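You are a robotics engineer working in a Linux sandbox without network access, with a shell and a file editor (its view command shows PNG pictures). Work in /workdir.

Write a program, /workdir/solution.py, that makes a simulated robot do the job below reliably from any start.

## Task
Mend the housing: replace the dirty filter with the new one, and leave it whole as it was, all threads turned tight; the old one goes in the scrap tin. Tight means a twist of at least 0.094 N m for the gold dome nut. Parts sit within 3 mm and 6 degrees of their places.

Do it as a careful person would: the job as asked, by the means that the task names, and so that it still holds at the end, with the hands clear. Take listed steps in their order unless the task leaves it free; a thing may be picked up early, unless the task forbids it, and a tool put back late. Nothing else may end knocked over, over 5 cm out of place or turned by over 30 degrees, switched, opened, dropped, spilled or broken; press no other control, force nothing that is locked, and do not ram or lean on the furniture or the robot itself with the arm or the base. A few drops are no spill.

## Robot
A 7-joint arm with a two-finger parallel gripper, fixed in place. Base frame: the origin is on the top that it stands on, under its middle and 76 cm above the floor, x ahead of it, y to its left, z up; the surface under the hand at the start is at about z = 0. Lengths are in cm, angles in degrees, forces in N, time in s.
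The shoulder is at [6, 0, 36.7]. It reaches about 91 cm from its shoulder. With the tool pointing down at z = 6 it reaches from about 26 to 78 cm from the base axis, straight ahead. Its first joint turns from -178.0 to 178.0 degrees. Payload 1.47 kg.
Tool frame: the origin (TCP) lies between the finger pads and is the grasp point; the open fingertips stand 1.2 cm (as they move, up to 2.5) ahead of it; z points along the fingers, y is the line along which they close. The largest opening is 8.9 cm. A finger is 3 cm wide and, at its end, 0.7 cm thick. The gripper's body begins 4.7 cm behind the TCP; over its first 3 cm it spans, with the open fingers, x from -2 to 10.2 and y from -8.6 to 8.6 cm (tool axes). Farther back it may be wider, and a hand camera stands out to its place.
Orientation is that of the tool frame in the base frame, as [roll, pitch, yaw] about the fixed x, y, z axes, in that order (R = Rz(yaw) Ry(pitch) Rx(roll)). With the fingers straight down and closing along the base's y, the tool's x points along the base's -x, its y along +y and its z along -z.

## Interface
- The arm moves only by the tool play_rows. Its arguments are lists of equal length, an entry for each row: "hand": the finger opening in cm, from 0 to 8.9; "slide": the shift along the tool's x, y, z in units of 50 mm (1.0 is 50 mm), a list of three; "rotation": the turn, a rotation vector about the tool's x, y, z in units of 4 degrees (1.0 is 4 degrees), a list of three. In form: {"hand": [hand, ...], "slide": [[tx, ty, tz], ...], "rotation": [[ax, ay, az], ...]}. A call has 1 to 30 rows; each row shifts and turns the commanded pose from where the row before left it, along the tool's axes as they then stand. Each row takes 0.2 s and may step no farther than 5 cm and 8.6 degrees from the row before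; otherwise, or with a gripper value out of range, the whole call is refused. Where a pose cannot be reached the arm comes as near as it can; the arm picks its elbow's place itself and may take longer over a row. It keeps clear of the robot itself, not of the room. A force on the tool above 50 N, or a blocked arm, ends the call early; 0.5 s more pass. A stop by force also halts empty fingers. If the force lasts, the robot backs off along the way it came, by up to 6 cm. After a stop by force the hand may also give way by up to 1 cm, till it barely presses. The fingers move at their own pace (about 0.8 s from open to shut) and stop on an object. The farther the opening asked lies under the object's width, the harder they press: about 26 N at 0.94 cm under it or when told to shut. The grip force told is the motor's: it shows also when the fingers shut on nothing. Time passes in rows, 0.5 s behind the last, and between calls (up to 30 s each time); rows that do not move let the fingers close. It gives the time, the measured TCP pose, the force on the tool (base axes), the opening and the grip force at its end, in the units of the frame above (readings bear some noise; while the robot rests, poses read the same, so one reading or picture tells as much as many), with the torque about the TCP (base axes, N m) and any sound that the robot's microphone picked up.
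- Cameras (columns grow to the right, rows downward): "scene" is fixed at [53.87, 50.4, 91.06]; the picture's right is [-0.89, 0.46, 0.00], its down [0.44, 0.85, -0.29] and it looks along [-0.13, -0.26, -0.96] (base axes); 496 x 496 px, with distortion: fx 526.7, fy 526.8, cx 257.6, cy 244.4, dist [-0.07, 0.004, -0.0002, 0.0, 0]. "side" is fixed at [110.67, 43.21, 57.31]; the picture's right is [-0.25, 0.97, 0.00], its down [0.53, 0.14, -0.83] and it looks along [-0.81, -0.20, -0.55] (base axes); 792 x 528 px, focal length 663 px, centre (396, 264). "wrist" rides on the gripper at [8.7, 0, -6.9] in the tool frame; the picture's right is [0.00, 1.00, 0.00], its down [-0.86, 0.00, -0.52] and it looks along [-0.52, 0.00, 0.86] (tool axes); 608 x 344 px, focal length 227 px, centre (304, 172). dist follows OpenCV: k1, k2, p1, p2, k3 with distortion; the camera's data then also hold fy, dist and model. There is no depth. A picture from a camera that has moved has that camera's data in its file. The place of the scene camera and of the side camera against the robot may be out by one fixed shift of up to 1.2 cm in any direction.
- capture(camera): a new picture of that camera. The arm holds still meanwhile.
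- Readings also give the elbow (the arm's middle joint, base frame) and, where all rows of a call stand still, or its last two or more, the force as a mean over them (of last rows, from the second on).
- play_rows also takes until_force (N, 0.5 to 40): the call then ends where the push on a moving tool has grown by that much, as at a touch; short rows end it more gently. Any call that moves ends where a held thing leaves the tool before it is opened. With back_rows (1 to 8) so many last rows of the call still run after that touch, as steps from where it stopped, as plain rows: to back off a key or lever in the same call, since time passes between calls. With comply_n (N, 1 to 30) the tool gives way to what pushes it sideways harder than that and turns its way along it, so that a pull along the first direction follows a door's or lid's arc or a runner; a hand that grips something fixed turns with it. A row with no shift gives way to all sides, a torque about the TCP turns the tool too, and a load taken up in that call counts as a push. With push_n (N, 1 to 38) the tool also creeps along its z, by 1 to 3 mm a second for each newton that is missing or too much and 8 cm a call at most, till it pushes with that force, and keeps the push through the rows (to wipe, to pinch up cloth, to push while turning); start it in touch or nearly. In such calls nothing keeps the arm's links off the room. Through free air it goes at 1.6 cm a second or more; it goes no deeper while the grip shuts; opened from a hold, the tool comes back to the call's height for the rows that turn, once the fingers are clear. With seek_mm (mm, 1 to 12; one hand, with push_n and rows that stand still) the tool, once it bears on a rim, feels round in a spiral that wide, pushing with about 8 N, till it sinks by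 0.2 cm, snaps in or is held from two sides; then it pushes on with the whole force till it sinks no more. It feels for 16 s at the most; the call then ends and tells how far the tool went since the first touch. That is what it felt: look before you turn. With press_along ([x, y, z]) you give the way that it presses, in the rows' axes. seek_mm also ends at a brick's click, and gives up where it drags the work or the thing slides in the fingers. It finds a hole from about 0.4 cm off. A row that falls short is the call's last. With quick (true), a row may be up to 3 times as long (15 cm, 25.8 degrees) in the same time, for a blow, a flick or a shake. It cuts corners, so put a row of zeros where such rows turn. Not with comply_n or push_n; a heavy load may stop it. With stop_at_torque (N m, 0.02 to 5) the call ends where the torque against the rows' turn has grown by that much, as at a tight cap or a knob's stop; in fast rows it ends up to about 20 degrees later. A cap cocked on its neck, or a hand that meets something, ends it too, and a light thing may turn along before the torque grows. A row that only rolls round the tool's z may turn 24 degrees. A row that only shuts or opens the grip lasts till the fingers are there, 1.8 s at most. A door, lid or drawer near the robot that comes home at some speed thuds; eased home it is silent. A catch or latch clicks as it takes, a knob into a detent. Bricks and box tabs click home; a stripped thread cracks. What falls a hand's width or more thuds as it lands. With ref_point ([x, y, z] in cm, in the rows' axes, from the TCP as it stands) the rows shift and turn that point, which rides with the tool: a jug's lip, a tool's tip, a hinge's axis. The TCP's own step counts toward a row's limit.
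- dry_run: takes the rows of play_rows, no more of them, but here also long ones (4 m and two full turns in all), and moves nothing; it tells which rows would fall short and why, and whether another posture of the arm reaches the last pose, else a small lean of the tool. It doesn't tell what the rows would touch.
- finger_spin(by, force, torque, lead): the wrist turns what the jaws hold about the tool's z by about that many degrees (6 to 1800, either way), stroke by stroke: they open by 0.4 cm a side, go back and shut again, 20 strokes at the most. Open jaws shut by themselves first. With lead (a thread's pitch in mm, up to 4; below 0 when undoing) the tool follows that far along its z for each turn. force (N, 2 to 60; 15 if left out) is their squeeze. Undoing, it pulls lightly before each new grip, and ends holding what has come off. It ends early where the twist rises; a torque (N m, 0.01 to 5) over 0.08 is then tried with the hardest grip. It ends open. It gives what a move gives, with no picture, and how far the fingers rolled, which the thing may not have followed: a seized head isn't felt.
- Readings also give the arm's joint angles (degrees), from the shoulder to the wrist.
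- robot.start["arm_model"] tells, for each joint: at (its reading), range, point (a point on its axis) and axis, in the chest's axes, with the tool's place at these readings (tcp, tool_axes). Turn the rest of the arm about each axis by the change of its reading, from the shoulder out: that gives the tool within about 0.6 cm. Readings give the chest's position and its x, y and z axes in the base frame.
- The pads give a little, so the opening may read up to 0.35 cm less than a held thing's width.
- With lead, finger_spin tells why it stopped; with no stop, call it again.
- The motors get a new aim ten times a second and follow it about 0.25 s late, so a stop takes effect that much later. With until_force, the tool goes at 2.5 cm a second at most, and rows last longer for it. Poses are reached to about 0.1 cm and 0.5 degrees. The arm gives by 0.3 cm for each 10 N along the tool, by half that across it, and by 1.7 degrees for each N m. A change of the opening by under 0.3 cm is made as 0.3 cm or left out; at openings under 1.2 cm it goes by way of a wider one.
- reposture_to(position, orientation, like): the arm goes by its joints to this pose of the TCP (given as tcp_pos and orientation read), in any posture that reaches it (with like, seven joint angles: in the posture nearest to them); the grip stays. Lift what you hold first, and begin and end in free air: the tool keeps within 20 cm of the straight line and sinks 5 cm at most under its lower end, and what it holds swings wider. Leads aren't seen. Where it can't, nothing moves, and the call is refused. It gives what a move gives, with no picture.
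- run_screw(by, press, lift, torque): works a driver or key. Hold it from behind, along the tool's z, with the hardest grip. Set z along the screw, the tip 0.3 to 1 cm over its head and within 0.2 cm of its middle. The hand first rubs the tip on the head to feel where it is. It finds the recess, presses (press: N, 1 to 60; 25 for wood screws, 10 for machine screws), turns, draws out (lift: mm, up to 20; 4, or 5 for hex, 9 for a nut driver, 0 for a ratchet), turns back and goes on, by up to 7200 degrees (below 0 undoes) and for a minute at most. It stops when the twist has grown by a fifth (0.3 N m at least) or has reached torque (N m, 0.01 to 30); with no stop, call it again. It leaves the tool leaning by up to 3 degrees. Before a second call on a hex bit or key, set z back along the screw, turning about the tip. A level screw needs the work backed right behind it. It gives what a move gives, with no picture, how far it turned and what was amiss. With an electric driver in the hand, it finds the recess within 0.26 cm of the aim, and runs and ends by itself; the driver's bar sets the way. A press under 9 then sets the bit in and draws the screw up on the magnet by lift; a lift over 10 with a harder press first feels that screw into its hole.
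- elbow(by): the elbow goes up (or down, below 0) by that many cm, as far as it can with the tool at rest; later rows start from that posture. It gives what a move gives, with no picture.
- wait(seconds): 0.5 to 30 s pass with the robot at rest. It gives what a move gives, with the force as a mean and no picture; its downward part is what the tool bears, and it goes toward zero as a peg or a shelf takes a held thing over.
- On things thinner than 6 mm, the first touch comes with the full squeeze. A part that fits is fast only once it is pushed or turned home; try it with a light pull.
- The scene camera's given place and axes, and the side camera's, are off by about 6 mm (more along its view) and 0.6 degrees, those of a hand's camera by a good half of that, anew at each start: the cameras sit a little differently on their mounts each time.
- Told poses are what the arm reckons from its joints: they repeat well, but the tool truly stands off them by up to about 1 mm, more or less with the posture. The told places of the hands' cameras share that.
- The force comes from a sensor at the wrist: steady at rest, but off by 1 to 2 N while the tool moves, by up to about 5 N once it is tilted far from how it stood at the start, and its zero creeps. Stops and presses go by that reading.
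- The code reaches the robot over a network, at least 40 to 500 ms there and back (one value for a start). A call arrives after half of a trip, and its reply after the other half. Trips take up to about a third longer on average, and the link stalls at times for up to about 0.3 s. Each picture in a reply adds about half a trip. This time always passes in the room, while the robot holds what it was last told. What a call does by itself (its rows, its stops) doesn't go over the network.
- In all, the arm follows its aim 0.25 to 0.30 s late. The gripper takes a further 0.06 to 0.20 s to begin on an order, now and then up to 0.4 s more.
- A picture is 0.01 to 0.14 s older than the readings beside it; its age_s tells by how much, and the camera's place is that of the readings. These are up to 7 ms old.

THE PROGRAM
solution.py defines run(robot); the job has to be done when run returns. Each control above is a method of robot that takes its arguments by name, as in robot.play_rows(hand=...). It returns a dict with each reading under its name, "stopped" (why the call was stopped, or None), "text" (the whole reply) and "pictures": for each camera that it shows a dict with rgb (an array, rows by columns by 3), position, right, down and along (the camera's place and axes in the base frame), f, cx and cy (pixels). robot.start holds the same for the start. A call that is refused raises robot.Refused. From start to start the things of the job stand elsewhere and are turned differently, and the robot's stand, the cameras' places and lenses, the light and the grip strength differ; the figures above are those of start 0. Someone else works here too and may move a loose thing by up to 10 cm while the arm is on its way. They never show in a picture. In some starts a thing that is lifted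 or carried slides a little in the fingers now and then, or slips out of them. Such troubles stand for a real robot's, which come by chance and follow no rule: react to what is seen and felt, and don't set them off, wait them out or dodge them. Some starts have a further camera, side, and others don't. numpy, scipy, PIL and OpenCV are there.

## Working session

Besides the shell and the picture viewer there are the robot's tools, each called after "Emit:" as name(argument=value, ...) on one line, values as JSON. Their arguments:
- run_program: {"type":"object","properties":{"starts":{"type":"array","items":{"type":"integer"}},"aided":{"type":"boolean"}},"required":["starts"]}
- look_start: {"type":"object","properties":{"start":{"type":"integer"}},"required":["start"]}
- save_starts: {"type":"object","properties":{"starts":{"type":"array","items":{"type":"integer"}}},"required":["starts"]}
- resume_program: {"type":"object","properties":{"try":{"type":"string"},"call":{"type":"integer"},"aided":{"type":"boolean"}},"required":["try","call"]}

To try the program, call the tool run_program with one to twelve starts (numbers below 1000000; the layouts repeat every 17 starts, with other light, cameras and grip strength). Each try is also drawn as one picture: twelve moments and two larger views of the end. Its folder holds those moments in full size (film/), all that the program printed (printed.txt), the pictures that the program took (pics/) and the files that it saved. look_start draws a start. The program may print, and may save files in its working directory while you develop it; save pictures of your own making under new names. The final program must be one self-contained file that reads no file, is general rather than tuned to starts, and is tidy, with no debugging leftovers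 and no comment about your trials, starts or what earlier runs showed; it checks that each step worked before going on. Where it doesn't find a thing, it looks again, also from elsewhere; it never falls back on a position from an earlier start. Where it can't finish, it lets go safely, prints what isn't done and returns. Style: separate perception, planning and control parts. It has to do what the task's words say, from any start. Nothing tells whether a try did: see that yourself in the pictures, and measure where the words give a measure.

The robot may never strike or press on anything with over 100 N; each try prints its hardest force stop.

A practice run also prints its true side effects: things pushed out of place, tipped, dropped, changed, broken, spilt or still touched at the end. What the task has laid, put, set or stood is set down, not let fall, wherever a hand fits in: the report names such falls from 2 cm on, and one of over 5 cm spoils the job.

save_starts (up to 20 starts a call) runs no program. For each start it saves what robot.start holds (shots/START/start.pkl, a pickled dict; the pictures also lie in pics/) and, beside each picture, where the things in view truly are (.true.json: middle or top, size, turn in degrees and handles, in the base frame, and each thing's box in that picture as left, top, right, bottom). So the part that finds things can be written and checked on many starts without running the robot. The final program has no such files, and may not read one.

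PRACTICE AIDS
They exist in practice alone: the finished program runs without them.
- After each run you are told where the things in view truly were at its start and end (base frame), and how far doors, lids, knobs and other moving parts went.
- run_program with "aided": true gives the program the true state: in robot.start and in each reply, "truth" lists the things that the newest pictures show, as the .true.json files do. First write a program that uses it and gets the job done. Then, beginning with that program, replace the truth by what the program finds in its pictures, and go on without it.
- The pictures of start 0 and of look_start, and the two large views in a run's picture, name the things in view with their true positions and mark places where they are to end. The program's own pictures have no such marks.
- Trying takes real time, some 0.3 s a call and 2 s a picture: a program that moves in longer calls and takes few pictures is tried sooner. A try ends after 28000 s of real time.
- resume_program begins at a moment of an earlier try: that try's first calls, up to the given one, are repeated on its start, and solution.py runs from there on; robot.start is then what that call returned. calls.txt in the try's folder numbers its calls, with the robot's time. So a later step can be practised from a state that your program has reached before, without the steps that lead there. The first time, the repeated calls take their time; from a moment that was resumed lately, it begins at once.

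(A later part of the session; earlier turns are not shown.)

Emit:
run_program(starts=[101,112,111,105], aided=true)

```text
start 101: the program ran to its end; ended at 323 s after 281 calls; force stops 0; side effects: none; picture: runs/024_start101/film.png
truly, at the start (base frame, cm): new filter middle [27.9, 22.5, 3.2], turned 45.0 degrees; filter housing cap middle [41.2, 19.0, 6.6], turned 180.0 degrees; gold dome nut middle [44.8, 19.0, 8.2], turned 180.0 degrees; gold dome nut middle [37.6, 19.0, 8.2], turned 180.0 degrees; scrap top [64.3, 24.0, 1.6], turned 180.0 degrees; filter leaflet middle [44.0, -4.0, 13.3], turned 180.0 degrees; engine side cover middle [47.4, 19.0, 4.9], turned 180.0 degrees; filter parts board middle [44.0, 20.0, 0.7], turned 180.0 degrees; main bearing ring middle [47.6, -28.2, 12.6], turned to 0.0 degrees (shut 0.0, open 360.0); scrap tin middle [64.3, 24.0, 2.7], turned 180.0 degrees; crankshaft middle [47.6, -28.2, 12.3], turned 180.0 degrees; connecting rod middle [43.9, -29.1, 9.1], turned to 0.0 degrees (shut 0.0, open 360.0)
truly, at the end (base frame, cm): new filter middle [27.9, 22.5, 3.2], turned 45.0 degrees; filter housing cap middle [41.2, 19.0, 6.6], turned 180.0 degrees; gold dome nut middle [44.8, 19.0, 8.2], turned 163.0 degrees; gold dome nut middle [37.6, 19.0, 8.2], turned 160.0 degrees; scrap top [64.3, 24.0, 1.6], turned 180.0 degrees; filter parts board middle [44.0, 20.0, 0.7], turned 180.0 degrees; engine side cover middle [47.4, 19.0, 4.9], turned 180.0 degrees; filter leaflet middle [44.0, -4.0, 13.3], turned 180.0 degrees; scrap tin middle [64.3, 24.0, 2.7], turned 180.0 degrees
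truly, parts that move: main bearing ring turns from 0 (shut) to 360 (open) degrees: 0 at the start, 0 to 0 on the way, 0 at the end; connecting rod turns from 0 (shut) to 360 (open) degrees: 0 at the start, 0 to 0 on the way, 0 at the end

start 112: the program ran to its end; ended at 325 s after 280 calls; force stops 0; side effects: none; picture: runs/024_start112/film.png
truly, at the start (base frame, cm): new filter middle [34.6, 9.6, 3.2], turned -133.0 degrees; filter housing cap middle [46.2, 4.0, 6.6], turned 180.0 degrees; gold dome nut middle [49.8, 4.0, 8.2], turned 180.0 degrees; gold dome nut middle [42.6, 4.0, 8.2], turned 180.0 degrees; scrap top [69.3, 9.0, 1.6], turned 180.0 degrees; engine side cover middle [52.4, 4.0, 4.9], turned 180.0 degrees; filter leaflet middle [46.7, -18.8, 13.3], turned 179.0 degrees; filter parts board middle [49.0, 5.0, 0.7], turned 180.0 degrees; scrap tin middle [69.3, 9.0, 2.7], turned 180.0 degrees
truly, at the end (base frame, cm): new filter middle [34.6, 9.6, 3.2], turned -133.0 degrees; filter housing cap middle [46.2, 3.9, 6.6], turned 180.0 degrees; gold dome nut middle [49.8, 3.9, 8.2], turned 163.0 degrees; gold dome nut middle [42.6, 3.9, 8.2], turned 165.0 degrees; scrap top [69.3, 8.9, 1.6], turned 180.0 degrees; filter parts board middle [49.0, 5.0, 0.7], turned 180.0 degrees; engine side cover middle [52.5, 3.9, 4.9], turned -180.0 degrees; filter leaflet middle [46.7, -18.8, 13.3], turned 179.0 degrees; scrap tin middle [69.3, 8.9, 2.7], turned 180.0 degrees

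start 111: the program ran to its end; ended at 351 s after 293 calls; force stops 0; side effects: none; picture: runs/024_start111/film.png
truly, at the start (base frame, cm): new filter middle [27.5, 16.1, 3.2], turned 118.0 degrees; filter housing cap middle [41.2, 19.0, 6.6], turned 180.0 degrees; gold dome nut middle [44.8, 19.0, 8.2], turned 180.0 degrees; gold dome nut middle [37.6, 19.0, 8.2], turned 180.0 degrees; scrap top [64.3, 24.0, 1.6], turned 180.0 degrees; filter leaflet middle [43.3, -3.7, 13.3], turned -179.0 degrees; main bearing ring middle [47.6, -28.2, 12.6], turned to 0.0 degrees (shut 0.0, open 360.0); crankshaft middle [47.6, -28.2, 12.3], turned 180.0 degrees; connecting rod middle [43.9, -29.1, 9.1], turned to 0.0 degrees (shut 0.0, open 360.0); engine side cover middle [47.4, 19.0, 4.9], turned 180.0 degrees; filter parts board middle [44.0, 20.0, 0.7], turned 180.0 degrees; lower bearing ring middle [47.6, -28.2, 5.6], turned to 0.0 degrees (shut 0.0, open 360.0); flywheel rotor middle [47.6, -28.2, 2.6], turned 180.0 degrees
truly, at the end (base frame, cm): new filter middle [27.5, 16.1, 3.2], turned 118.0 degrees; filter housing cap middle [41.2, 18.9, 6.6], turned 180.0 degrees; gold dome nut middle [44.8, 18.9, 8.2], turned 158.0 degrees; gold dome nut middle [37.6, 18.9, 8.2], turned 161.0 degrees; scrap top [64.3, 23.9, 1.6], turned 180.0 degrees; filter parts board middle [44.0, 20.0, 0.7], turned 180.0 degrees; engine side cover middle [47.5, 18.9, 4.9], turned -180.0 degrees; filter leaflet middle [43.3, -3.7, 13.3], turned -179.0 degrees; scrap tin middle [64.3, 23.9, 2.7], turned 180.0 degrees
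truly, parts that move: main bearing ring turns from 0 (shut) to 360 (open) degrees: 0 at the start, 0 to 0 on the way, 0 at the end; connecting rod turns from 0 (shut) to 360 (open) degrees: 0 at the start, 0 to 0 on the way, 0 at the end; lower bearing ring turns from 0 (shut) to 360 (open) degrees: 0 at the start, 0 to 0 on the way, 0 at the end

start 105: the program ran to its end; ended at 292 s after 291 calls; force stops 0; side effects: none; picture: runs/024_start105/film.png
truly, at the start (base frame, cm): new filter middle [24.6, 17.7, 3.2], turned 47.0 degrees; filter housing cap middle [41.2, 19.0, 6.6], turned 180.0 degrees; gold dome nut middle [44.8, 19.0, 8.2], turned 180.0 degrees; gold dome nut middle [37.6, 19.0, 8.2], turned 180.0 degrees; scrap top [64.3, 24.0, 1.6], turned 180.0 degrees
truly, at the end (base frame, cm): new filter middle [24.6, 17.7, 3.2], turned 47.0 degrees; filter housing cap middle [41.2, 19.0, 6.6], turned 180.0 degrees; gold dome nut middle [44.8, 19.0, 8.2], turned 158.0 degrees; gold dome nut middle [37.6, 19.0, 8.2], turned 161.0 degrees; scrap top [64.3, 24.0, 1.6], turned 180.0 degrees; filter parts board middle [44.0, 20.0, 0.7], turned 180.0 degrees; engine side cover middle [47.4, 19.0, 4.9], turned 180.0 degrees; filter leaflet middle [44.0, -4.0, 13.3], turned 180.0 degrees; scrap tin middle [64.3, 24.0, 2.7], turned 180.0 degrees
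```

```bash
cd /workdir; for s in 101 112 111 105; do echo == $s; cat runs/024_start$s/log.txt | cut -c1-500 | tr '\n' '|'; echo; done
```

```text
== 101
idle 0.0 w 1.27 g 21.2|+3 h3 nut3 -0.04 -0.005 w1.27|+3 h6 nut6 -0.05 -0.015 w1.27|+3 h9 nut9 -0.02 -0.005 w1.27|+3 h12 nut12 -0.01 0.000 w1.27|+3 h15 nut15 -0.01 -0.005 w1.27|+3 h18 nut18 -0.01 -0.005 w1.27|+3 h21 nut21 0.00 0.010 w1.27|+3 h24 nut24 -0.01 -0.005 w1.27|+3 h27 nut27 -0.02 -0.005 w1.27|-9 h18 nut18 -0.01 -0.010 w1.27|-2.5 h15 nut16 -0.01 0.000 w1.27|-2.5 h13 nut13 0.02 0.010 w1.27|-2.5 h11 nut11 0.04 0.007 w1.27|-2.5 h8 nut8 0.03 0.005 w1.27|-2.5 h6 nut6 0.06 0.010 w1.27|-2.5 h3 nut4 0.06 0.025 w1.32|-2.5 h1 nut1 0.08 0.025 w1.32|-2.5 h-2 nut-1 0.08 0.028 w1.32|-2.5 h-5 nut-4 0.06 0.040 w1.32|-2.5 h-7 nut-6 0.10 0.050 w1.32|-2.5 h-10 nut-8 0.12 0.065 w1.32|-2.5 h-12 nut-10 0.13 0.060 w1.32|-2.5 h-14 nut-12 0.16 0.092 w1.32|-2.5 h-17 nut-13 0.17 0.092 w1.36|-2.5 h-20 nut-14 0.17 0.120 w1.36|-2.5 h-22 nut-14 0.17 0.090 w1.4|pump|nut-15 1.32 0.15 0.08 1.36|nut-15 1.32 0.15 0.09 1.36|nut-16 1.32 0.17 0.11 1.36|nut-16 1.32 0.19 0.097 1.36|nut-16 1.32 0.15 0.1 1.36|open -17|idle 0.0 w 1.27 g 20.6|undone 60|['chest axes: [[1.0, 0.0, 0.0], [0.0, 1.0, 0.0], [0.0, 0.0, 1.0]]', 'fingers rolled: 120.0', 'strokes: 2'] [-179.9, 0.3, -30.0]|spin -11|regrip -11 1.32|burst h-14 nut-11 1.32|burst h-16 nut-12 1.36|burst h-17 nut-13 1.36|burst h-18 nut-13 1.36|burst h-19 nut-14 1.36|burst h-21 nut-20 1.32|open -20|
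== 112
idle -0.005 w 1.27 g 20.4|+3 h3 nut3 -0.06 -0.020 w1.27|+3 h6 nut6 -0.06 -0.025 w1.32|+3 h9 nut8 -0.05 -0.030 w1.32|+3 h12 nut12 -0.04 -0.015 w1.32|+3 h15 nut15 -0.04 -0.030 w1.32|+3 h18 nut18 -0.04 -0.035 w1.27|+3 h21 nut21 -0.04 -0.025 w1.27|+3 h24 nut24 -0.01 -0.005 w1.27|+3 h27 nut27 -0.02 -0.020 w1.27|-9 h18 nut18 -0.01 -0.010 w1.27|-2.5 h16 nut16 0.01 -0.015 w1.27|-2.5 h13 nut13 0.01 -0.015 w1.27|-2.5 h10 nut11 0.01 -0.002 w1.27|-2.5 h8 nut8 0.01 -0.005 w1.27|-2.5 h5 nut6 -0.01 0.005 w1.27|-2.5 h3 nut3 0.03 0.018 w1.32|-2.5 h0 nut1 0.03 0.015 w1.32|-2.5 h-2 nut-1 0.04 0.023 w1.32|-2.5 h-5 nut-4 0.08 0.022 w1.32|-2.5 h-7 nut-6 0.12 0.052 w1.32|-2.5 h-10 nut-9 0.12 0.047 w1.32|-2.5 h-12 nut-10 0.15 0.062 w1.32|-2.5 h-14 nut-12 0.11 0.068 w1.32|-2.5 h-17 nut-13 0.17 0.085 w1.36|-2.5 h-20 nut-14 0.18 0.087 w1.36|-2.5 h-22 nut-14 0.15 0.090 w1.4|pump|nut-15 1.32 0.18 0.065 1.36|nut-15 1.32 0.17 0.125 1.36|nut-16 1.32 0.18 0.095 1.36|nut-16 1.32 0.17 0.088 1.36|nut-16 1.32 0.15 0.085 1.36|open -17|idle -0.012 w 1.27 g 20.9|undone 60|['chest axes: [[1.0, 0.0, 0.0], [0.0, 1.0, 0.0], [0.0, 0.0, 1.0]]', 'fingers rolled: 120.0', 'strokes: 4'] [-179.8, 0.1, -41.5]|spin -12|regrip -12 1.27|burst h-13 nut-12 1.32|burst h-15 nut-13 1.32|burst h-16 nut-13 1.32|burst h-19 nut-14 1.36|burst h-21 nut-14 1.36|burst h-23 nut-15 1.4|open -15|
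== 111
idle -0.002 w 1.28 g 28.3|+3 h3 nut3 -0.05 -0.008 w1.28|+3 h6 nut6 -0.05 -0.013 w1.28|+3 h9 nut9 -0.04 -0.003 w1.28|+3 h12 nut12 -0.03 -0.008 w1.28|+3 h15 nut15 0.00 0.002 w1.28|+3 h18 nut18 0.00 0.007 w1.28|+3 h21 nut21 0.01 0.007 w1.28|+3 h24 nut24 -0.01 0.012 w1.28|+3 h27 nut27 -0.02 -0.018 w1.28|-9 h18 nut18 -0.02 -0.018 w1.28|-2.5 h16 nut16 0.00 -0.006 w1.28|-2.5 h13 nut13 0.00 -0.011 w1.28|-2.5 h11 nut11 -0.01 -0.003 w1.28|-2.5 h8 nut8 0.03 0.012 w1.28|-2.5 h6 nut6 0.05 0.014 w1.28|-2.5 h3 nut4 -0.01 0.012 w1.28|-2.5 h1 nut1 0.07 0.009 w1.32|-2.5 h-2 nut-1 0.07 0.029 w1.32|-2.5 h-4 nut-3 0.07 0.039 w1.32|-2.5 h-7 nut-6 0.10 0.044 w1.32|-2.5 h-9 nut-9 0.09 0.034 w1.32|-2.5 h-12 nut-11 0.17 0.069 w1.32|-2.5 h-15 nut-13 0.17 0.062 w1.32|-2.5 h-17 nut-15 0.23 0.097 w1.32|-2.5 h-19 nut-16 0.23 0.099 w1.32|-2.5 h-22 nut-17 0.22 0.127 w1.36|-2.5 h-25 nut-18 0.18 0.102 w1.36|-2.5 h-27 nut-19 0.23 0.109 w1.41|pump|nut-19 1.28 0.19 0.128 1.36|nut-20 1.32 0.23 0.145 1.36|nut-21 1.32 0.25 0.135 1.36|nut-21 1.32 0.18 0.145 1.36|nut-21 1.32 0.19 0.148 1.36|open -22|idle 0.002 w 1.28 g 28.2|undone 60|['fingers rolled: 62.0', 'strokes: 3', 'stopped: the twist at the wrist rose to the torque asked for'] [-179.8, -0.3, 12.3]|spin -16|regrip -16 1.32|burst h-17 nut-16 1.32|burst h-19 nut-17 1.32|burst h-20 nut-17 1.32|burst h-20 nut-18 1.32|burst h-22 nut-19 1.32|burst h-24 nut-19 1.36|open -19|
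== 105
idle 0.007 w 1.32 g 28.2|+3 h3 nut3 -0.05 -0.022 w1.32|+3 h6 nut6 -0.03 -0.017 w1.32|+3 h9 nut9 -0.03 -0.007 w1.32|+3 h12 nut12 -0.02 -0.012 w1.32|+3 h15 nut15 -0.02 -0.002 w1.28|+3 h18 nut18 -0.02 -0.017 w1.28|+3 h21 nut21 -0.02 -0.007 w1.28|+3 h24 nut24 -0.02 -0.012 w1.28|+3 h27 nut27 -0.01 -0.012 w1.28|-9 h18 nut18 0.00 -0.017 w1.28|-2.5 h15 nut16 0.00 -0.002 w1.28|-2.5 h13 nut14 0.00 -0.007 w1.28|-2.5 h10 nut11 0.02 0.003 w1.28|-2.5 h8 nut8 0.02 0.001 w1.28|-2.5 h5 nut6 0.04 0.013 w1.28|-2.5 h3 nut4 0.08 0.023 w1.28|-2.5 h0 nut1 0.04 0.018 w1.28|-2.5 h-2 nut-1 0.06 0.031 w1.32|-2.5 h-4 nut-4 0.08 0.043 w1.32|-2.5 h-7 nut-6 0.10 0.046 w1.32|-2.5 h-9 nut-9 0.13 0.053 w1.32|-2.5 h-12 nut-11 0.13 0.058 w1.32|-2.5 h-14 nut-13 0.19 0.061 w1.32|-2.5 h-17 nut-15 0.23 0.118 w1.32|-2.5 h-20 nut-17 0.25 0.096 w1.32|-2.5 h-22 nut-17 0.27 0.121 w1.36|-2.5 h-24 nut-18 0.25 0.136 w1.36|-2.5 h-27 nut-19 0.20 0.128 w1.4|pump|nut-19 1.28 0.25 0.143 1.36|nut-20 1.32 0.23 0.163 1.36|nut-20 1.32 0.25 0.127 1.36|nut-21 1.32 0.18 0.12 1.36|nut-21 1.32 0.24 0.15 1.36|open -22|idle 0.01 w 1.28 g 27.8|undone 60|['fingers rolled: 62.0', 'strokes: 3', 'stopped: the twist at the wrist rose to the torque asked for'] [-179.9, -0.1, 16.3]|spin -15|regrip -15 1.28|burst h-17 nut-16 1.32|burst h-18 nut-17 1.32|burst h-20 nut-17 1.32|burst h-20 nut-18 1.32|burst h-21 nut-18 1.32|burst h-22 nut-19 1.32|open -19|
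```

```bash
cd /workdir && grep -E "tighten|run_down|start_thread|PIC" runs/023_start106/log.txt | sed -n '/start_thread/,$p' | grep -v -E "twist" | python3 -c "
import sys,re
o=[]
for l in sys.stdin:
    m=re.search(r'\] \[[^,]*, [^,]*, ([^]]*)\] F (\[.*\]) T (\S+) w (\S+)',l)
    if not m: continue
    z=re.search(r'\[([^]]*)\]',l).group(1)
    if 'run_down>roll' in l: o.append('\n'+l.split()[0]+' RUN ['+z+'] %s F%s T%s w%s %s'%(*m.groups(),'STOP' if 'stopped' in l else ''))
print(' '.join(o[:50]))"
```

```text
335 RUN [44.43, 18.63, 10.6] -94.4 F[-3.2, 1.2, 0.1] T0.01 w1.27  
340 RUN [44.46, 18.65, 10.33] -94.5 F[-3.8, 0.8, 0.2] T0.02 w1.27  
345 RUN [44.45, 18.68, 10.17] -94.3 F[-3.1, 0.2, 0.3] T0.0 w1.27  
350 RUN [44.49, 18.66, 10.08] -94.6 F[-3.8, 0.9, 0.2] T-0.01 w1.27  
359 RUN [44.48, 18.67, 10.09] -94.6 F[-3.7, 2.8, 0.2] T0.02 w1.27  
364 RUN [44.47, 18.63, 10.03] -94.3 F[1.0, 0.6, -1.9] T0.01 w1.27  
369 RUN [44.5, 18.66, 10.09] -94.0 F[1.3, 1.0, -0.2] T0.01 w1.27  
374 RUN [44.47, 18.67, 10.08] -91.0 F[-3.3, -0.4, 0.5] T-0.03 w1.33 STOP 
448 RUN [37.1, 18.16, 10.54] -89.3 F[-2.2, 1.1, 0.3] T0.03 w1.27  
453 RUN [37.11, 18.19, 10.38] -81.5 F[-1.5, 0.4, 0.3] T-0.01 w1.27 STOP 
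482 RUN [36.98, 18.25, 10.07] -105.6 F[-3.1, 1.3, 0.0] T-0.01 w1.27  
487 RUN [37.17, 18.14, 9.95] -105.4 F[1.6, 0.5, 0.1] T0.0 w1.27  
496 RUN [37.01, 18.2, 9.98] -68.4 F[-0.8, 2.0, -0.3] T-0.02 w1.27 STOP 
521 RUN [36.93, 18.15, 9.98] -98.3 F[-0.7, 0.4, -0.3] T-0.01 w1.33 STOP 
550 RUN [36.81, 18.28, 10.0] 16.0 F[-0.6, 0.8, 1.4] T-0.03 w1.27 STOP 
575 RUN [36.8, 18.37, 9.97] -26.9 F[-0.4, 1.0, -0.3] T-0.01 w1.27 STOP 
600 RUN [36.84, 18.43, 9.97] -52.3 F[0.0, 1.4, 0.7] T-0.03 w1.27 STOP 
629 RUN [36.81, 18.39, 9.96] 161.4 F[-0.1, 0.0, -0.1] T-0.01 w1.27 STOP 
654 RUN [36.83, 18.45, 9.96] 136.0 F[-0.1, 1.5, 0.0] T-0.03 w1.27 STOP 
679 RUN [36.92, 18.51, 9.96] 105.2 F[0.3, 1.5, -0.2] T-0.03 w1.27 STOP 
704 RUN [36.99, 18.51, 9.94] 67.1 F[1.3, 0.0, -0.5] T0.0 w1.27 STOP 
729 RUN [37.04, 18.47, 9.94] 40.5 F[0.1, 0.4, -0.1] T0.0 w1.27 STOP 
754 RUN [37.06, 18.41, 9.93] 14.5 F[0.3, 0.2, -0.4] T0.0 w1.27 STOP 
779 RUN [37.04, 18.34, 9.96] -11.4 F[0.3, 0.2, -0.4] T0.01 w1.27 STOP 
804 RUN [37.01, 18.31, 9.95] -39.1 F[-0.8, -0.2, 0.7] T-0.01 w1.27 STOP 
829 RUN [36.96, 18.3, 9.94] -64.7 F[-0.1, 0.1, -0.4] T-0.04 w1.27 STOP 
858 RUN [36.94, 18.31, 9.93] 135.1 F[-0.1, 0.0, 0.1] T0.0 w1.27 STOP 
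883 RUN [36.89, 18.34, 9.93] 70.3 F[-0.6, -0.6, 0.5] T-0.04 w1.27 STOP 
908 RUN [36.87, 18.35, 9.93] 44.2 F[0.0, 0.8, -0.5] T-0.03 w1.27 STOP 
933 RUN [36.87, 18.34, 9.93] 18.9 F[-0.4, 0.6, -0.5] T0.0 w1.27 STOP 
958 RUN [36.86, 18.36, 9.93] -6.1 F[-0.1, 0.0, -0.5] T0.02 w1.27 STOP 
983 RUN [36.84, 18.4, 9.94] -32.8 F[-0.3, -0.1, 0.2] T-0.01 w1.27 STOP 
1008 RUN [36.86, 18.43, 9.94] -58.5 F[0.0, 0.2, -0.1] T-0.03 w1.27 STOP 
1033 RUN [36.89, 18.43, 9.93] -84.7 F[0.3, 0.7, 0.0] T-0.03 w1.27 STOP
```

```bash
cd /workdir && grep -n -E "PIC" runs/023_start109/log.txt | sed -n 16,26p | cut -c1-130; grep -n "take" runs/023_start109/log.txt | sed -n 18,26p | cut -c1-150;  for r in 101 102 105 106 107 108 109 110 112 113; do echo $r; grep -B1 -A8 -E "PIC.*line_up" runs/023_start$r/log.txt | python3 -c "
import sys,re
T=sys.stdin.read().split('\n')
for i,l in enumerate(T):
    if 'PIC' in l and 'line_up' in l:
        L=T[i:i+9]; tcp=re.findall(r'\[[^]]*\]',T[i-1])[0]
        fit=[l for l in L if 'fit' in l and l.startswith('   ')][0].split()
        nm=fit[1]
        tr=[t for t in L[0].split('look ')[1].split(' ; ') if t.startswith(nm) and float(t.split(',')[2].split(']')[0])>8.35]
        end=[l for l in L if 'set_down>move_z' in l]; sk=[l for l in L if 'feel_in' in l]
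        print('  ',tcp,tr,' '.join(fit[2:]).replace('filter',''), '=>', re.findall(r'\[[^]]*\]',end[0])[0] if end else None, ('SEEK '+re.findall(r'\[[^]]*\]',sk[0])[0]) if sk else '')
"; done | sed -E "s/['\(\)]//g; s/  +/ /g; s/, / /g; s/ t 0\.[0-9]//" | cut -c1-200
```

```text
258:222 PIC 15 discard>transfer>scrap>look new [32.5, 10.4, 3.2] y-13 t0 ; cap [29.8, 18.6, 2.0] y-124 t0 ; nut [51.9, 27.9, 2.0] 
265:229 PIC 16 discard>transfer>scrap>look new [32.5, 10.4, 3.2] y-13 t0 ; cap [29.8, 18.6, 2.0] y-124 t0 ; nut [51.9, 27.9, 2.0] 
270:233 PIC 17 fit>transfer>check_bench>look new [32.5, 10.4, 3.2] y-13 t0 ; cap [29.8, 18.6, 2.0] y-124 t0 ; nut [51.9, 27.9, 2.0
281:238 PIC 18 fit>transfer>take>look new [32.5, 10.4, 3.2] y-13 t0 ; cap [29.8, 18.6, 2.0] y-124 t0 ; nut [51.9, 27.9, 2.0] y0 t0
295:251 PIC 19 fit>transfer>check_bench>look new [32.3, 12.2, 3.2] y4 t0 ; cap [29.8, 18.6, 2.0] y-124 t0 ; nut [51.9, 27.9, 2.0] 
306:256 PIC 20 fit>transfer>take>look new [32.3, 12.2, 3.2] y4 t0 ; cap [29.8, 18.6, 2.0] y-124 t0 ; nut [51.9, 27.9, 2.0] y0 t0 ;
312:261 PIC 21 fit>transfer>recover>check_bench>look new [32.3, 12.2, 3.2] y4 t0 ; cap [29.8, 18.6, 2.0] y-124 t0 ; nut [51.9, 27.
321:265 PIC 22 ransfer>recover>find>close_look>look_at>look new [32.3, 12.2, 3.2] y4 t0 ; cap [29.8, 18.6, 2.0] y-124 t0 ; nut [51
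323:267 PIC 23 ransfer>recover>find>close_look>look_at>look new [32.3, 12.2, 3.2] y4 t0 ; cap [29.8, 18.6, 2.0] y-124 t0 ; nut [51
342:270 PIC 24 fit>transfer>check_bench>look new [32.3, 12.2, 3.2] y4 t0 ; cap [29.8, 18.6, 2.0] y-124 t0 ; nut [51.9, 27.9, 2.0] 
353:275 PIC 25 fit>transfer>take>look new [32.3, 12.2, 3.2] y4 t0 ; cap [29.8, 18.6, 2.0] y-124 t0 ; nut [51.9, 27.9, 2.0] y0 t0 ;
277:234 play fit>transfer>take>set_fingers 379.3 [40.3, 21.21, 25.75] [-180.0, -0.1, 89.4] F [-0.3, 0.6, 0.0] T 0.01 w 5.48 J [31, -7, 1, 137, 0, 50, 
278:235 play fit>transfer>take>travel>move>follow 380.9 [32.58, 10.27, 25.71] [-179.8, -0.2, 62.2] F [-0.1, 0.5, 0.2] T 0.0 w 5.48 J [22, -33, -1, 159
279:236 play fit>transfer>take>travel>move>follow 382.3 [32.63, 10.25, 13.76] [-179.8, 0.1, 62.3] F [-0.4, 0.3, 0.3] T 0.01 w 5.48 J [23, -10, -2, 166
280:237 play fit>transfer>take>move>follow 383.3 [32.64, 10.19, 8.32] [-179.8, 0.0, 62.3] F [0.1, 0.4, 0.2] T 0.01 w 5.48 J [23, 5, -1, 166, 2, 10, -4
281:238 PIC 18 fit>transfer>take>look new [32.5, 10.4, 3.2] y-13 t0 ; cap [29.8, 18.6, 2.0] y-124 t0 ; nut [51.9, 27.9, 2.0] y0 t0 ; nut [33.6, 25.3, 
283:239 play transfer>take>reach_round>settle>move>follow 384.5 [32.46, 10.39, 6.8] [-179.8, 0.1, 73.3] F [0.0, 0.6, 0.3] T 0.0 w 5.48 J [21, 9, 0, 16
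284:240 play fit>transfer>take>reach_round>move>follow 386.3 [32.51, 10.39, 4.29] [-179.9, 0.0, 73.2] F [-0.5, 0.4, 0.2] T 0.0 w 5.48 J [21, 17, 0, 16
285:241 play fit>transfer>take>grip>set_fingers 387.6 [32.43, 10.31, 4.25] [-179.9, 0.0, 73.2] F [-0.2, 0.4, 0.1] T 0.0 w 3.8 J [21, 17, 0, 164, 0, 0,
286:242 play fit>transfer>take>move_z>move>follow 388.9 [32.44, 10.35, 5.1] [-179.8, 0.0, 73.2] F [-0.3, 0.6, -0.7] T 0.0 w 3.8 J [21, 14, 0, 164, 0, 
101
 [41.18 18.85 11.74] [new [40.6 18.9 8.8] y0 t28] 1 0.31 [41.76 18.85 8.45] y 0.2 from [41.22 18.85 8.44] => [40.61 19.03 10.89] SEEK [41.32 18.94 10.27]
 [40.74 18.94 14.21] [new [40.6 19.0 11.5] y3 t8] 1 0.42 [40.09 18.94 10.91] y 0.4 from [41.3 18.95 10.91] => [32.01 26.19 6.18] 
 [41.32 18.95 11.84] [new [41.1 19.0 8.5] y-11 t0] 1 0.57 [41.32 18.96 8.46] y 0.1 from [41.26 18.96 8.46] => [41.34 18.96 8.37] 
 [41.32 19.02 11.52] [cap [41.1 19.0 9.9] y-180 t0] 1 0.32 [41.29 19.02 9.88] y -0.3 from [41.25 19.02 9.88] => [41.36 18.94 8.2] 
 [44.85 18.95 11.65] [nut [44.8 19.0 9.4] y1 t1] 1 0.46 [44.85 19.26 9.66] y 90.3 from [44.85 19. 9.66] => [51.94 27.76 4.22] 
 [44.76 19.02 11.7] [nut [44.7 19.0 9.8] y0 t0] 1 0.5 [44.76 18.99 9.73] y 89.9 from [44.76 18.97 9.73] => [44.73 19.0 10.83] 
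 [37.68 18.99 11.76] [nut [37.7 19.1 9.8] y1 t0] 1 0.43 [37.68 19.07 9.78] y 90.3 from [37.68 18.98 9.78] => [37.7 18.86 10.88] 
102
 [40.91 19.15 11.81] [new [40.9 19.1 8.5] y144 t0] 1 0.57 [40.95 19.14 8.46] y 0.0 from [40.93 19.14 8.46] => [40.9 19.13 8.31] 
 [40.97 19.25 11.45] [cap [41.0 19.2 9.9] y-180 t0] 1 0.38 [40.96 19.25 9.82] y 0.1 from [40.95 19.25 9.82] => [40.99 19.31 10.67] SEEK [40.96 19.22 8.18]
 [44.51 19.1 11.71] [nut [44.5 19.1 9.7] y-1 t0] 1 0.43 [44.51 19.25 9.74] y 89.9 from [44.51 19.13 9.74] => [44.68 19.04 10.91] 
 [37.41 18.9 11.74] [nut [37.4 18.8 9.8] y-1 t0] 1 0.34 [37.41 18.94 9.78] y 90.2 from [37.41 18.96 9.78] => [37.32 18.89 11.11] 
 [37.34 18.89 11.8] [nut [37.3 18.8 10.0] y0 t0] 1 0.38 [37.34 18.92 9.84] y 90.1 from [37.34 18.93 9.84] => [37.3 18.8 10.74] 
105
 [41.26 19.31 11.74] [new [41.2 19.3 8.4] y11 t0] 1 0.55 [41.31 19.32 8.37] y 0.0 from [41.3 19.32 8.37] => [41.29 19.26 8.32] 
 [41.29 19.31 11.54] [cap [41.2 19.3 10.0] y179 t0] 1 0.37 [41.31 19.31 9.89] y 0.4 from [41.36 19.31 9.89] => [41.39 19.3 8.2] 
 [44.91 19.29 11.66] [nut [44.9 19.2 9.7] y-1 t0] 1 0.46 [44.91 19.28 9.73] y 89.5 from [44.91 19.3 9.73] => [44.91 19.14 10.87] 
 [37.8 19.24 11.66] [nut [37.8 19.2 9.8] y0 t0] 1 0.46 [37.79 19.28 9.71] y 89.8 from [37.79 19.27 9.71] => [37.84 19.27 10.87] 
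106
 [40.83 18.8 11.84] [new [40.9 18.8 8.5] y-126 t0] 1 0.59 [40.81 18.8 8.43] y 0.7 from [40.86 18.8 8.43] => [40.91 18.85 8.36] 
 [40.86 18.86 11.56] [cap [41.0 18.8 10.0] y-179 t0] 1 0.35 [40.86 18.87 9.92] y 0.5 from [40.86 18.87 9.92] => [40.86 18.9 8.24] 
 [44.45 18.95 11.79] [nut [44.5 19.1 10.0] y1 t6] 1 0.44 [44.45 18.98 9.79] y 91.0 from [44.45 18.92 9.79] => [44.59 18.78 10.89] 
 [44.55 18.77 11.87] [nut [44.6 18.7 10.0] y1 t0] 1 0.44 [44.55 18.49 9.88] y 90.7 from [44.55 18.79 9.87] => [45.1 27.68 4.03] 
 [44.51 18.67 11.76] [nut [44.5 18.8 9.9] y1 t9] 1 0.42 [44.5 18.64 9.77] y 91.6 from [44.5 18.67 9.77] => [44.51 18.67 10.9] 
 [37.24 18.1 11.65] [nut [37.3 18.2 9.7] y2 t0] 1 0.38 [37.22 18.26 9.73] y 92.8 from [37.23 18.17 9.73] => [37.36 18.21 10.85] 
107
 [41.55 19.09 11.82] [new [41.4 19.1 8.4] y72 t0] 1 0.57 [41.52 19.1 8.4 ] y 0.0 from [41.54 19.1 8.4 ] => [41.51 19.09 8.38] 
 [41.5 19.1 11.57] [cap [41.3 19.1 9.9] y175 t0] 1 0.27 [41.47 19.11 9.92] y -4.1 from [41.47 19.11 9.92] => [29.86 18.71 3.71] 
 [41.4 19.1 11.49] [cap [41.3 19.1 9.9] y-180 t0] 1 0.34 [41.42 19.1 9.88] y 1.0 from [41.48 19.1 9.88] => [41.4 19.11 10.6] SEEK [41.14 18.9 7.94]
 [44.83 18.94 11.63] [nut [44.8 18.9 9.7] y121 t0] 1 0.48 [44.82 18.89 9.69] y 90.7 from [44.82 18.92 9.69] => [44.66 18.9 10.9] 
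 [37.54 18.79 11.74] [nut [37.5 18.8 9.8] y-1 t0] 1 0.46 [37.54 18.83 9.76] y 90.2 from [37.54 18.86 9.76] => [37.48 18.78 10.88] 
108
 [41.12 18.92 11.87] [new [41.2 18.9 8.5] y172 t0] 1 0.53 [41.31 18.91 8.45] y 0.2 from [41.17 18.91 8.45] => [41.0 18.92 8.61] 
 [41.28 18.94 11.55] [cap [41.2 18.9 10.0] y-179 t0] 1 0.29 [41.33 18.94 9.88] y -0.5 from [41.24 18.94 9.88] => [41.24 18.98 8.2] 
 [44.72 18.89 11.74] [nut [44.8 19.0 9.8] y1 t0] 1 0.42 [44.71 18.95 9.76] y 90.1 from [44.71 18.82 9.76] => [44.82 18.92 11.06] 
 [37.62 18.62 11.68] [nut [37.6 18.7 9.7] y0 t0] 1 0.43 [37.62 18.7 9.73] y 90.6 from [37.62 18.64 9.73] => [37.66 18.59 10.84] 
109
 [41.47 19.19 11.81] [new [41.3 19.1 8.5] y-19 t1] 1 0.58 [41.34 19.17 8.43] y -0.1 from [41.43 19.17 8.43] => [41.47 19.14 8.4] 
 [41.32 19.24 11.53] [cap [41.3 19.2 9.9] y180 t0] 1 0.35 [41.43 19.23 9.92] y 0.0 from [41.39 19.23 9.92] => [41.32 19.18 8.23] 
 [44.94 19.3 11.81] [nut [45.0 19.1 9.8] y0 t0] 1 0.46 [44.94 19.28 9.83] y 89.9 from [44.94 19.2 9.83] => [44.88 19.24 10.91] 
 [37.67 19.42 11.7] [nut [37.7 19.3 9.7] y119 t0] 1 0.46 [37.66 19.45 9.77] y 89.5 from [37.66 19.41 9.77] => [37.69 19.4 10.87] 
110
 [40.86 18.69 11.75] [new [40.9 18.7 8.5] y88 t0] 1 0.53 [40.99 18.69 8.44] y 1.1 from [40.94 18.69 8.44] => [40.76 18.69 8.3] 
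 [40.94 18.66 11.43] [cap [40.9 18.7 9.9] y-179 t0] 1 0.36 [40.85 18.65 9.8 ] y 0.6 from [40.92 18.65 9.8 ] => [41.07 18.68 8.19] 
 [44.53 18.8 11.74] [nut [44.6 18.9 9.8] y122 t0] 1 0.45 [44.54 18.77 9.77] y 91.3 from [44.54 18.75 9.77] => [44.52 18.75 10.88] 
 [37.32 18.4 11.72] [nut [37.3 18.4 9.8] y3 t1] 1 0.42 [37.32 18.45 9.75] y 91.9 from [37.32 18.43 9.75] => [37.33 18.46 10.85] 
112
 [46.42 4.03 11.84] [new [46.4 4.0 8.5] y-147 t0] 1 0.57 [46.37 4.03 8.44] y 0.2 from [46.39 4.03 8.44] => [46.41 3.98 8.37] 
 [46.55 3.99 11.44] [cap [46.4 4.0 9.9] y-180 t0] 1 0.38 [46.47 3.99 9.83] y 0.2 from [46.46 3.99 9.83] => [46.49 4.03 8.12] 
 [50.02 3.99 11.73] [nut [50.1 4.0 9.8] y-179 t0] 1 0.38 [50.02 4.01 9.78] y 90.5 from [50.02 4.01 9.78] => [49.94 3.92 10.85] 
 [42.86 3.75 11.81] [nut [42.9 3.7 9.9] y2 t1] 1 0.39 [42.85 3.68 9.8 ] y 92.0 from [42.85 3.75 9.8 ] => [42.79 3.76 10.86] 
113
 [41.19 19.02 11.93] [new [41.1 19.1 8.5] y60 t0] 1 0.52 [41.29 19.02 8.47] y 0.0 from [41.27 19.02 8.47] => [41.15 19.02 9.0] SEEK [41.22 19.01 8.39]
 [41.17 18.96 11.45] [cap [41.0 19.0 9.9] y180 t0] 1 0.34 [41.12 18.96 9.83] y 0.2 from [41.15 18.96 9.83] => [41.33 18.98 8.15] 
 [44.79 18.95 11.8] [nut [44.8 18.9 9.9] y-1 t0] 1 0.45 [44.79 18.97 9.82] y 89.3 from [44.79 18.98 9.82] => [44.7 18.91 10.86] 
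 [37.48 18.87 11.78] [nut [37.5 18.9 9.9] y0 t0] 1 0.43 [37.48 18.96 9.82] y 90.1 from [37.48 18.85 9.82] => [37.6 18.81 10.82] 
```

```bash
cd /workdir && ls -la . src dev && wc -l src/*.py && cat dev/mk.sh && cat src/0_head.py
```

```text
.:
total 108
drwxr-xr-x 10 agent agent  4096 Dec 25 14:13 .
drwxr-xr-x 22 root  root   4096 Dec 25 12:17 ..
drwxr-xr-x  2 agent agent  4096 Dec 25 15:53 __pycache__
drwxr-xr-x  3 agent agent  4096 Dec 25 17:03 dev
drwxr-xr-x  2 agent agent  4096 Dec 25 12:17 pics
drwxr-xr-x 65 agent agent  4096 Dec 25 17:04 runs
drwxr-xr-x 19 agent agent  4096 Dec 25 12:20 shots
-rw-r--r--  1 agent agent 67679 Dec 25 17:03 solution.py
drwxr-xr-x  2 agent agent  4096 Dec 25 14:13 src
drwxr-xr-x  3 agent agent  4096 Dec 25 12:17 start0
drwxr-xr-x  2 agent agent  4096 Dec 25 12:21 v

dev:
total 148
drwxr-xr-x  3 agent agent 4096 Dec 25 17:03 .
drwxr-xr-x 10 agent agent 4096 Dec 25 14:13 ..
-rw-r--r--  1 agent agent 2442 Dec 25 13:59 ba.py
-rw-r--r--  1 agent agent 3601 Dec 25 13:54 base.py
-rw-r--r--  1 agent agent  639 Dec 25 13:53 diff.py
-rw-r--r--  1 agent agent  765 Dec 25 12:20 e1.py
-rw-r--r--  1 agent agent 1327 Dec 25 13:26 e10.py
-rw-r--r--  1 agent agent 1173 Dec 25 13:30 e11.py
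-rw-r--r--  1 agent agent 3444 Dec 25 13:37 e12.py
-rw-r--r--  1 agent agent 1552 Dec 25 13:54 e13.py
-rw-r--r--  1 agent agent  914 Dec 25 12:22 e2.py
-rw-r--r--  1 agent agent  583 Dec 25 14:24 e20.py
-rw-r--r--  1 agent agent 2333 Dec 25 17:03 e22.py
-rw-r--r--  1 agent agent  476 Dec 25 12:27 e3.py
-rw-r--r--  1 agent agent 1733 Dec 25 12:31 e4.py
-rw-r--r--  1 agent agent  797 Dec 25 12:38 e5.py
-rw-r--r--  1 agent agent 1686 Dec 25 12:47 e6.py
-rw-r--r--  1 agent agent 1417 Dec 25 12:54 e7.py
-rw-r--r--  1 agent agent  745 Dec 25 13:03 e8.py
-rw-r--r--  1 agent agent 1040 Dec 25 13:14 e9.py
-rw-r--r--  1 agent agent  261 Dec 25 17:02 lg.sh
-rw-r--r--  1 agent agent  966 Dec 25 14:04 lib.py
-rw-r--r--  1 agent agent  171 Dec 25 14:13 mk.sh
-rw-r--r--  1 agent agent  477 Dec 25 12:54 pre.py
-rw-r--r--  1 agent agent  693 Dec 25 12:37 sheet.py
drwxr-xr-x  2 agent agent 4096 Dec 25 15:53 src_021
-rw-r--r--  1 agent agent  827 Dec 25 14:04 t1.py
-rw-r--r--  1 agent agent 1853 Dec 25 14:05 t2.py
-rw-r--r--  1 agent agent  740 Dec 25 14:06 t3.py
-rw-r--r--  1 agent agent 1941 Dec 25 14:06 t4.py
-rw-r--r--  1 agent agent  653 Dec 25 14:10 t5.py
-rw-r--r--  1 agent agent 1154 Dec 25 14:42 t6.py
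-rw-r--r--  1 agent agent 1780 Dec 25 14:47 t7.py
-rw-r--r--  1 agent agent  421 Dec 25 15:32 t8.py
-rw-r--r--  1 agent agent 1682 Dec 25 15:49 t9.py
-rw-r--r--  1 agent agent  707 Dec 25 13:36 vis.py
-rw-r--r--  1 agent agent 2288 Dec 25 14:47 wrap.py

src:
total 80
drwxr-xr-x  2 agent agent  4096 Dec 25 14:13 .
drwxr-xr-x 10 agent agent  4096 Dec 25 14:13 ..
-rw-r--r--  1 agent agent  5801 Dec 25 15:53 0_head.py
-rw-r--r--  1 agent agent 16326 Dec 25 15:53 1_see.py
-rw-r--r--  1 agent agent  9549 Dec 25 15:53 2_plan.py
-rw-r--r--  1 agent agent  8154 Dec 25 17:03 3_arm.py
-rw-r--r--  1 agent agent 25516 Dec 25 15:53 4_job.py
  163 src/0_head.py
  341 src/1_see.py
  208 src/2_plan.py
  185 src/3_arm.py
  555 src/4_job.py
 1452 total
cd /workdir; if [ "$1" = final ]; then cat src/*.py > solution.py; else cat src/*.py dev/wrap.py > solution.py; fi; python3 -m py_compile solution.py && wc -l solution.py
"""Replace the oil filter of an engine side cover.

The file has four parts: the shapes of things, perception, planning and control.
Lengths are in cm, angles in degrees, forces in N and torques in N m.
"""
from contextlib import suppress
from dataclasses import dataclass, field, replace

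import cv2
import numpy as np
from scipy.optimize import least_squares
from scipy.sparse.csgraph import dijkstra
from scipy.spatial.transform import Rotation


# ======================================================================================
# Geometry and the shapes of things
# ======================================================================================

UP = np.array([0.0, 0.0, 1.0])


def turn(axes, degrees):
    return Rotation.from_euler(axes, degrees, degrees=True).as_matrix()


def wrap(angle, period=360.0):
    return (angle + period / 2) % period - period / 2


def azimuth(vector):
    return float(np.degrees(np.arctan2(vector[1], vector[0])))


def at_height(point, z):
    return np.array([point[0], point[1], z], float)


def apart(a, b):
    """Distance seen from above."""
    return np.linalg.norm(np.asarray(a)[..., :2] - np.asarray(b)[..., :2], axis=-1)


def ring(radius, z, count=32, x=0.0, phase=0.0):
    angles = np.radians(phase) + np.arange(count) * 2 * np.pi / count
    return np.c_[x + radius * np.cos(angles), radius * np.sin(angles), np.full(count, z)]


def level_grid(centre, half, step):
    """A square of points on a level plane; rows run along y and columns along x."""
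    count = int(round(half / step))
    x, y = np.meshgrid(*[np.arange(-count, count + 1) * step] * 2)
    return centre + np.stack([x, y, 0 * x], -1)


def hand_axes(heading, pitch=0.0):
    """The tool pointing down, its camera toward `heading` and raised by `pitch`."""
    return turn("z", heading) @ np.diag([1.0, -1.0, -1.0]) @ turn("y", pitch)


def heading_of(R):
    return azimuth(R[:, 1]) + 90


@dataclass
class Pose:
    p: np.ndarray
    R: np.ndarray = field(default_factory=lambda: np.eye(3))

    def __call__(self, points):
        return np.asarray(points, float) @ self.R.T + self.p

    def __matmul__(self, other):
        return Pose(self(other.p), self.R @ other.R)

    def inverse(self):
        return Pose(-self.R.T @ self.p, self.R.T)

    def shifted(self, vector):
        return Pose(self.p + vector, self.R)

    @property
    def yaw(self):
        return azimuth(self.R[:, 0])

    @property
    def tilt(self):
        return float(np.degrees(np.arccos(np.clip(self.R[2, 2], -1, 1))))


@dataclass
class Slab:
    """A level rectangle: the pose of its middle and half of its sides."""
    pose: Pose
    half: np.ndarray

    def inset(self, points):
        """How far points lie inside it, seen from above."""
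        return np.min(self.half - np.abs(self.pose.inverse()(points)[..., :2]), -1)


@dataclass
class Shape:
    """A part, with its origin in its middle and its z along its axis. It is gripped along y."""
    name: str
    solids: list          # the corner points of each convex piece
    circles: list         # (x, z, radius) of the round edges on its top
    footprint: list       # (x, radius) of discs that cover it from above
    colour: str
    height: float
    width: float          # between the fingers
    opening: float        # of the fingers that go round it
    hang: float           # of its middle under the TCP when it is held upright
    side_hang: float      # the same when it is held lying
    period: float         # the turn after which it can be gripped the same way; 0 if round

    @property
    def corners(self):
        return np.vstack(self.solids)


# The cover's frame has its origin on the bore's axis, level with the tops of the seven
# bolt bosses, and its x toward the big dome.
BOSSES = np.array([(-1.2, 4.83, 0), (-1.2, -4.83, 0), (5.79, 6.21, 0), (5.79, -6.21, 0),
                   (14.0, 5.52, 0), (14.0, -5.52, 0), (16.8, 0, 0)])
BOSS_HOLE, BOSS_RADIUS = 0.33, 0.65
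STUDS = (-3.6, 3.6)
THREAD_PITCH = 0.125
NUT_TRAVEL = 0.7           # from its seat to the tip of the stud

# Heights in the cover's frame.
BENCH_Z, BOARD_Z, MAT_Z, PLATE_Z = -2.72, -1.52, -1.32, 0.1
TIN_FLOOR_Z, TIN_RIM_Z = -1.12, 1.48
BORE_FLOOR_Z, CAP_SEAT_Z, NUT_SEAT_Z, CAP_TOP_Z, STUD_TOP_Z = 0.28, 3.08, 4.68, 4.73, 5.58

# The cover as upright cylinders: (x, y, top, radius).
COVER_BULK = np.array(
    [(x, 0, STUD_TOP_Z, 0.45) for x in STUDS] + [(x, 0, CAP_SEAT_Z, 0.9) for x in STUDS]
    + [(0, 0, CAP_SEAT_Z, 2.6), (10.6, 0, 1.8, 5.3), (10.6, 0, 2.8, 4.2)]
    + [(x, 0, PLATE_Z, 4.5 + 0.15 * x) for x in np.linspace(0, 10.6, 5)]
    + [(*boss, BOSS_RADIUS) for boss in BOSSES])
MAT_MIDDLE, MAT_HALF = np.array([5.7, 0, MAT_Z]), np.array([11.4, 7.5])
BOARD_HALF = np.array([25.5, 11.5])

NUT = Shape(
    "nut",
    [np.vstack([ring(0.73, -0.8, 6, phase=30), ring(0.73, 0.05, 6, phase=30)]
               + [ring(0.61 * np.cos(a), 0.18 + 0.61 * np.sin(a), 16)
                  for a in np.radians([0, 22, 44, 66, 85])])],
    [], [(0, 0.8)], "gold",
    height=1.6, width=1.3, opening=2.8, hang=1.95, side_hang=2.1, period=60)
CAP = Shape(
    "cap",
    [np.vstack([ring(2.58, -0.8, 48), ring(2.58, 0.58, 48), ring(2.44, 0.85, 48)])]
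    + [np.vstack([ring(0.89, -0.8, 24, x), ring(0.89, 0.79, 24, x)]) for x in STUDS],
    [(x, 0.79, r) for x in STUDS for r in (0.445, 0.89)], [(0, 2.6)] + [(x, 0.9) for x in STUDS],
    "grey", height=1.6, width=5.2, opening=7.0, hang=1.65, side_hang=0.0, period=180)
NEW_FILTER = Shape(
    "new filter", [np.vstack([ring(1.85, -2.0, 48), ring(1.85, 2.0, 48)])],
    [(0, 2.0, 1.85), (0, 2.02, 0.84)], [(0, 1.9)], "gold",
    height=4.0, width=3.8, opening=5.5, hang=3.4, side_hang=1.2, period=0)
OLD_FILTER = replace(NEW_FILTER, name="dirty filter", colour="dark")
```

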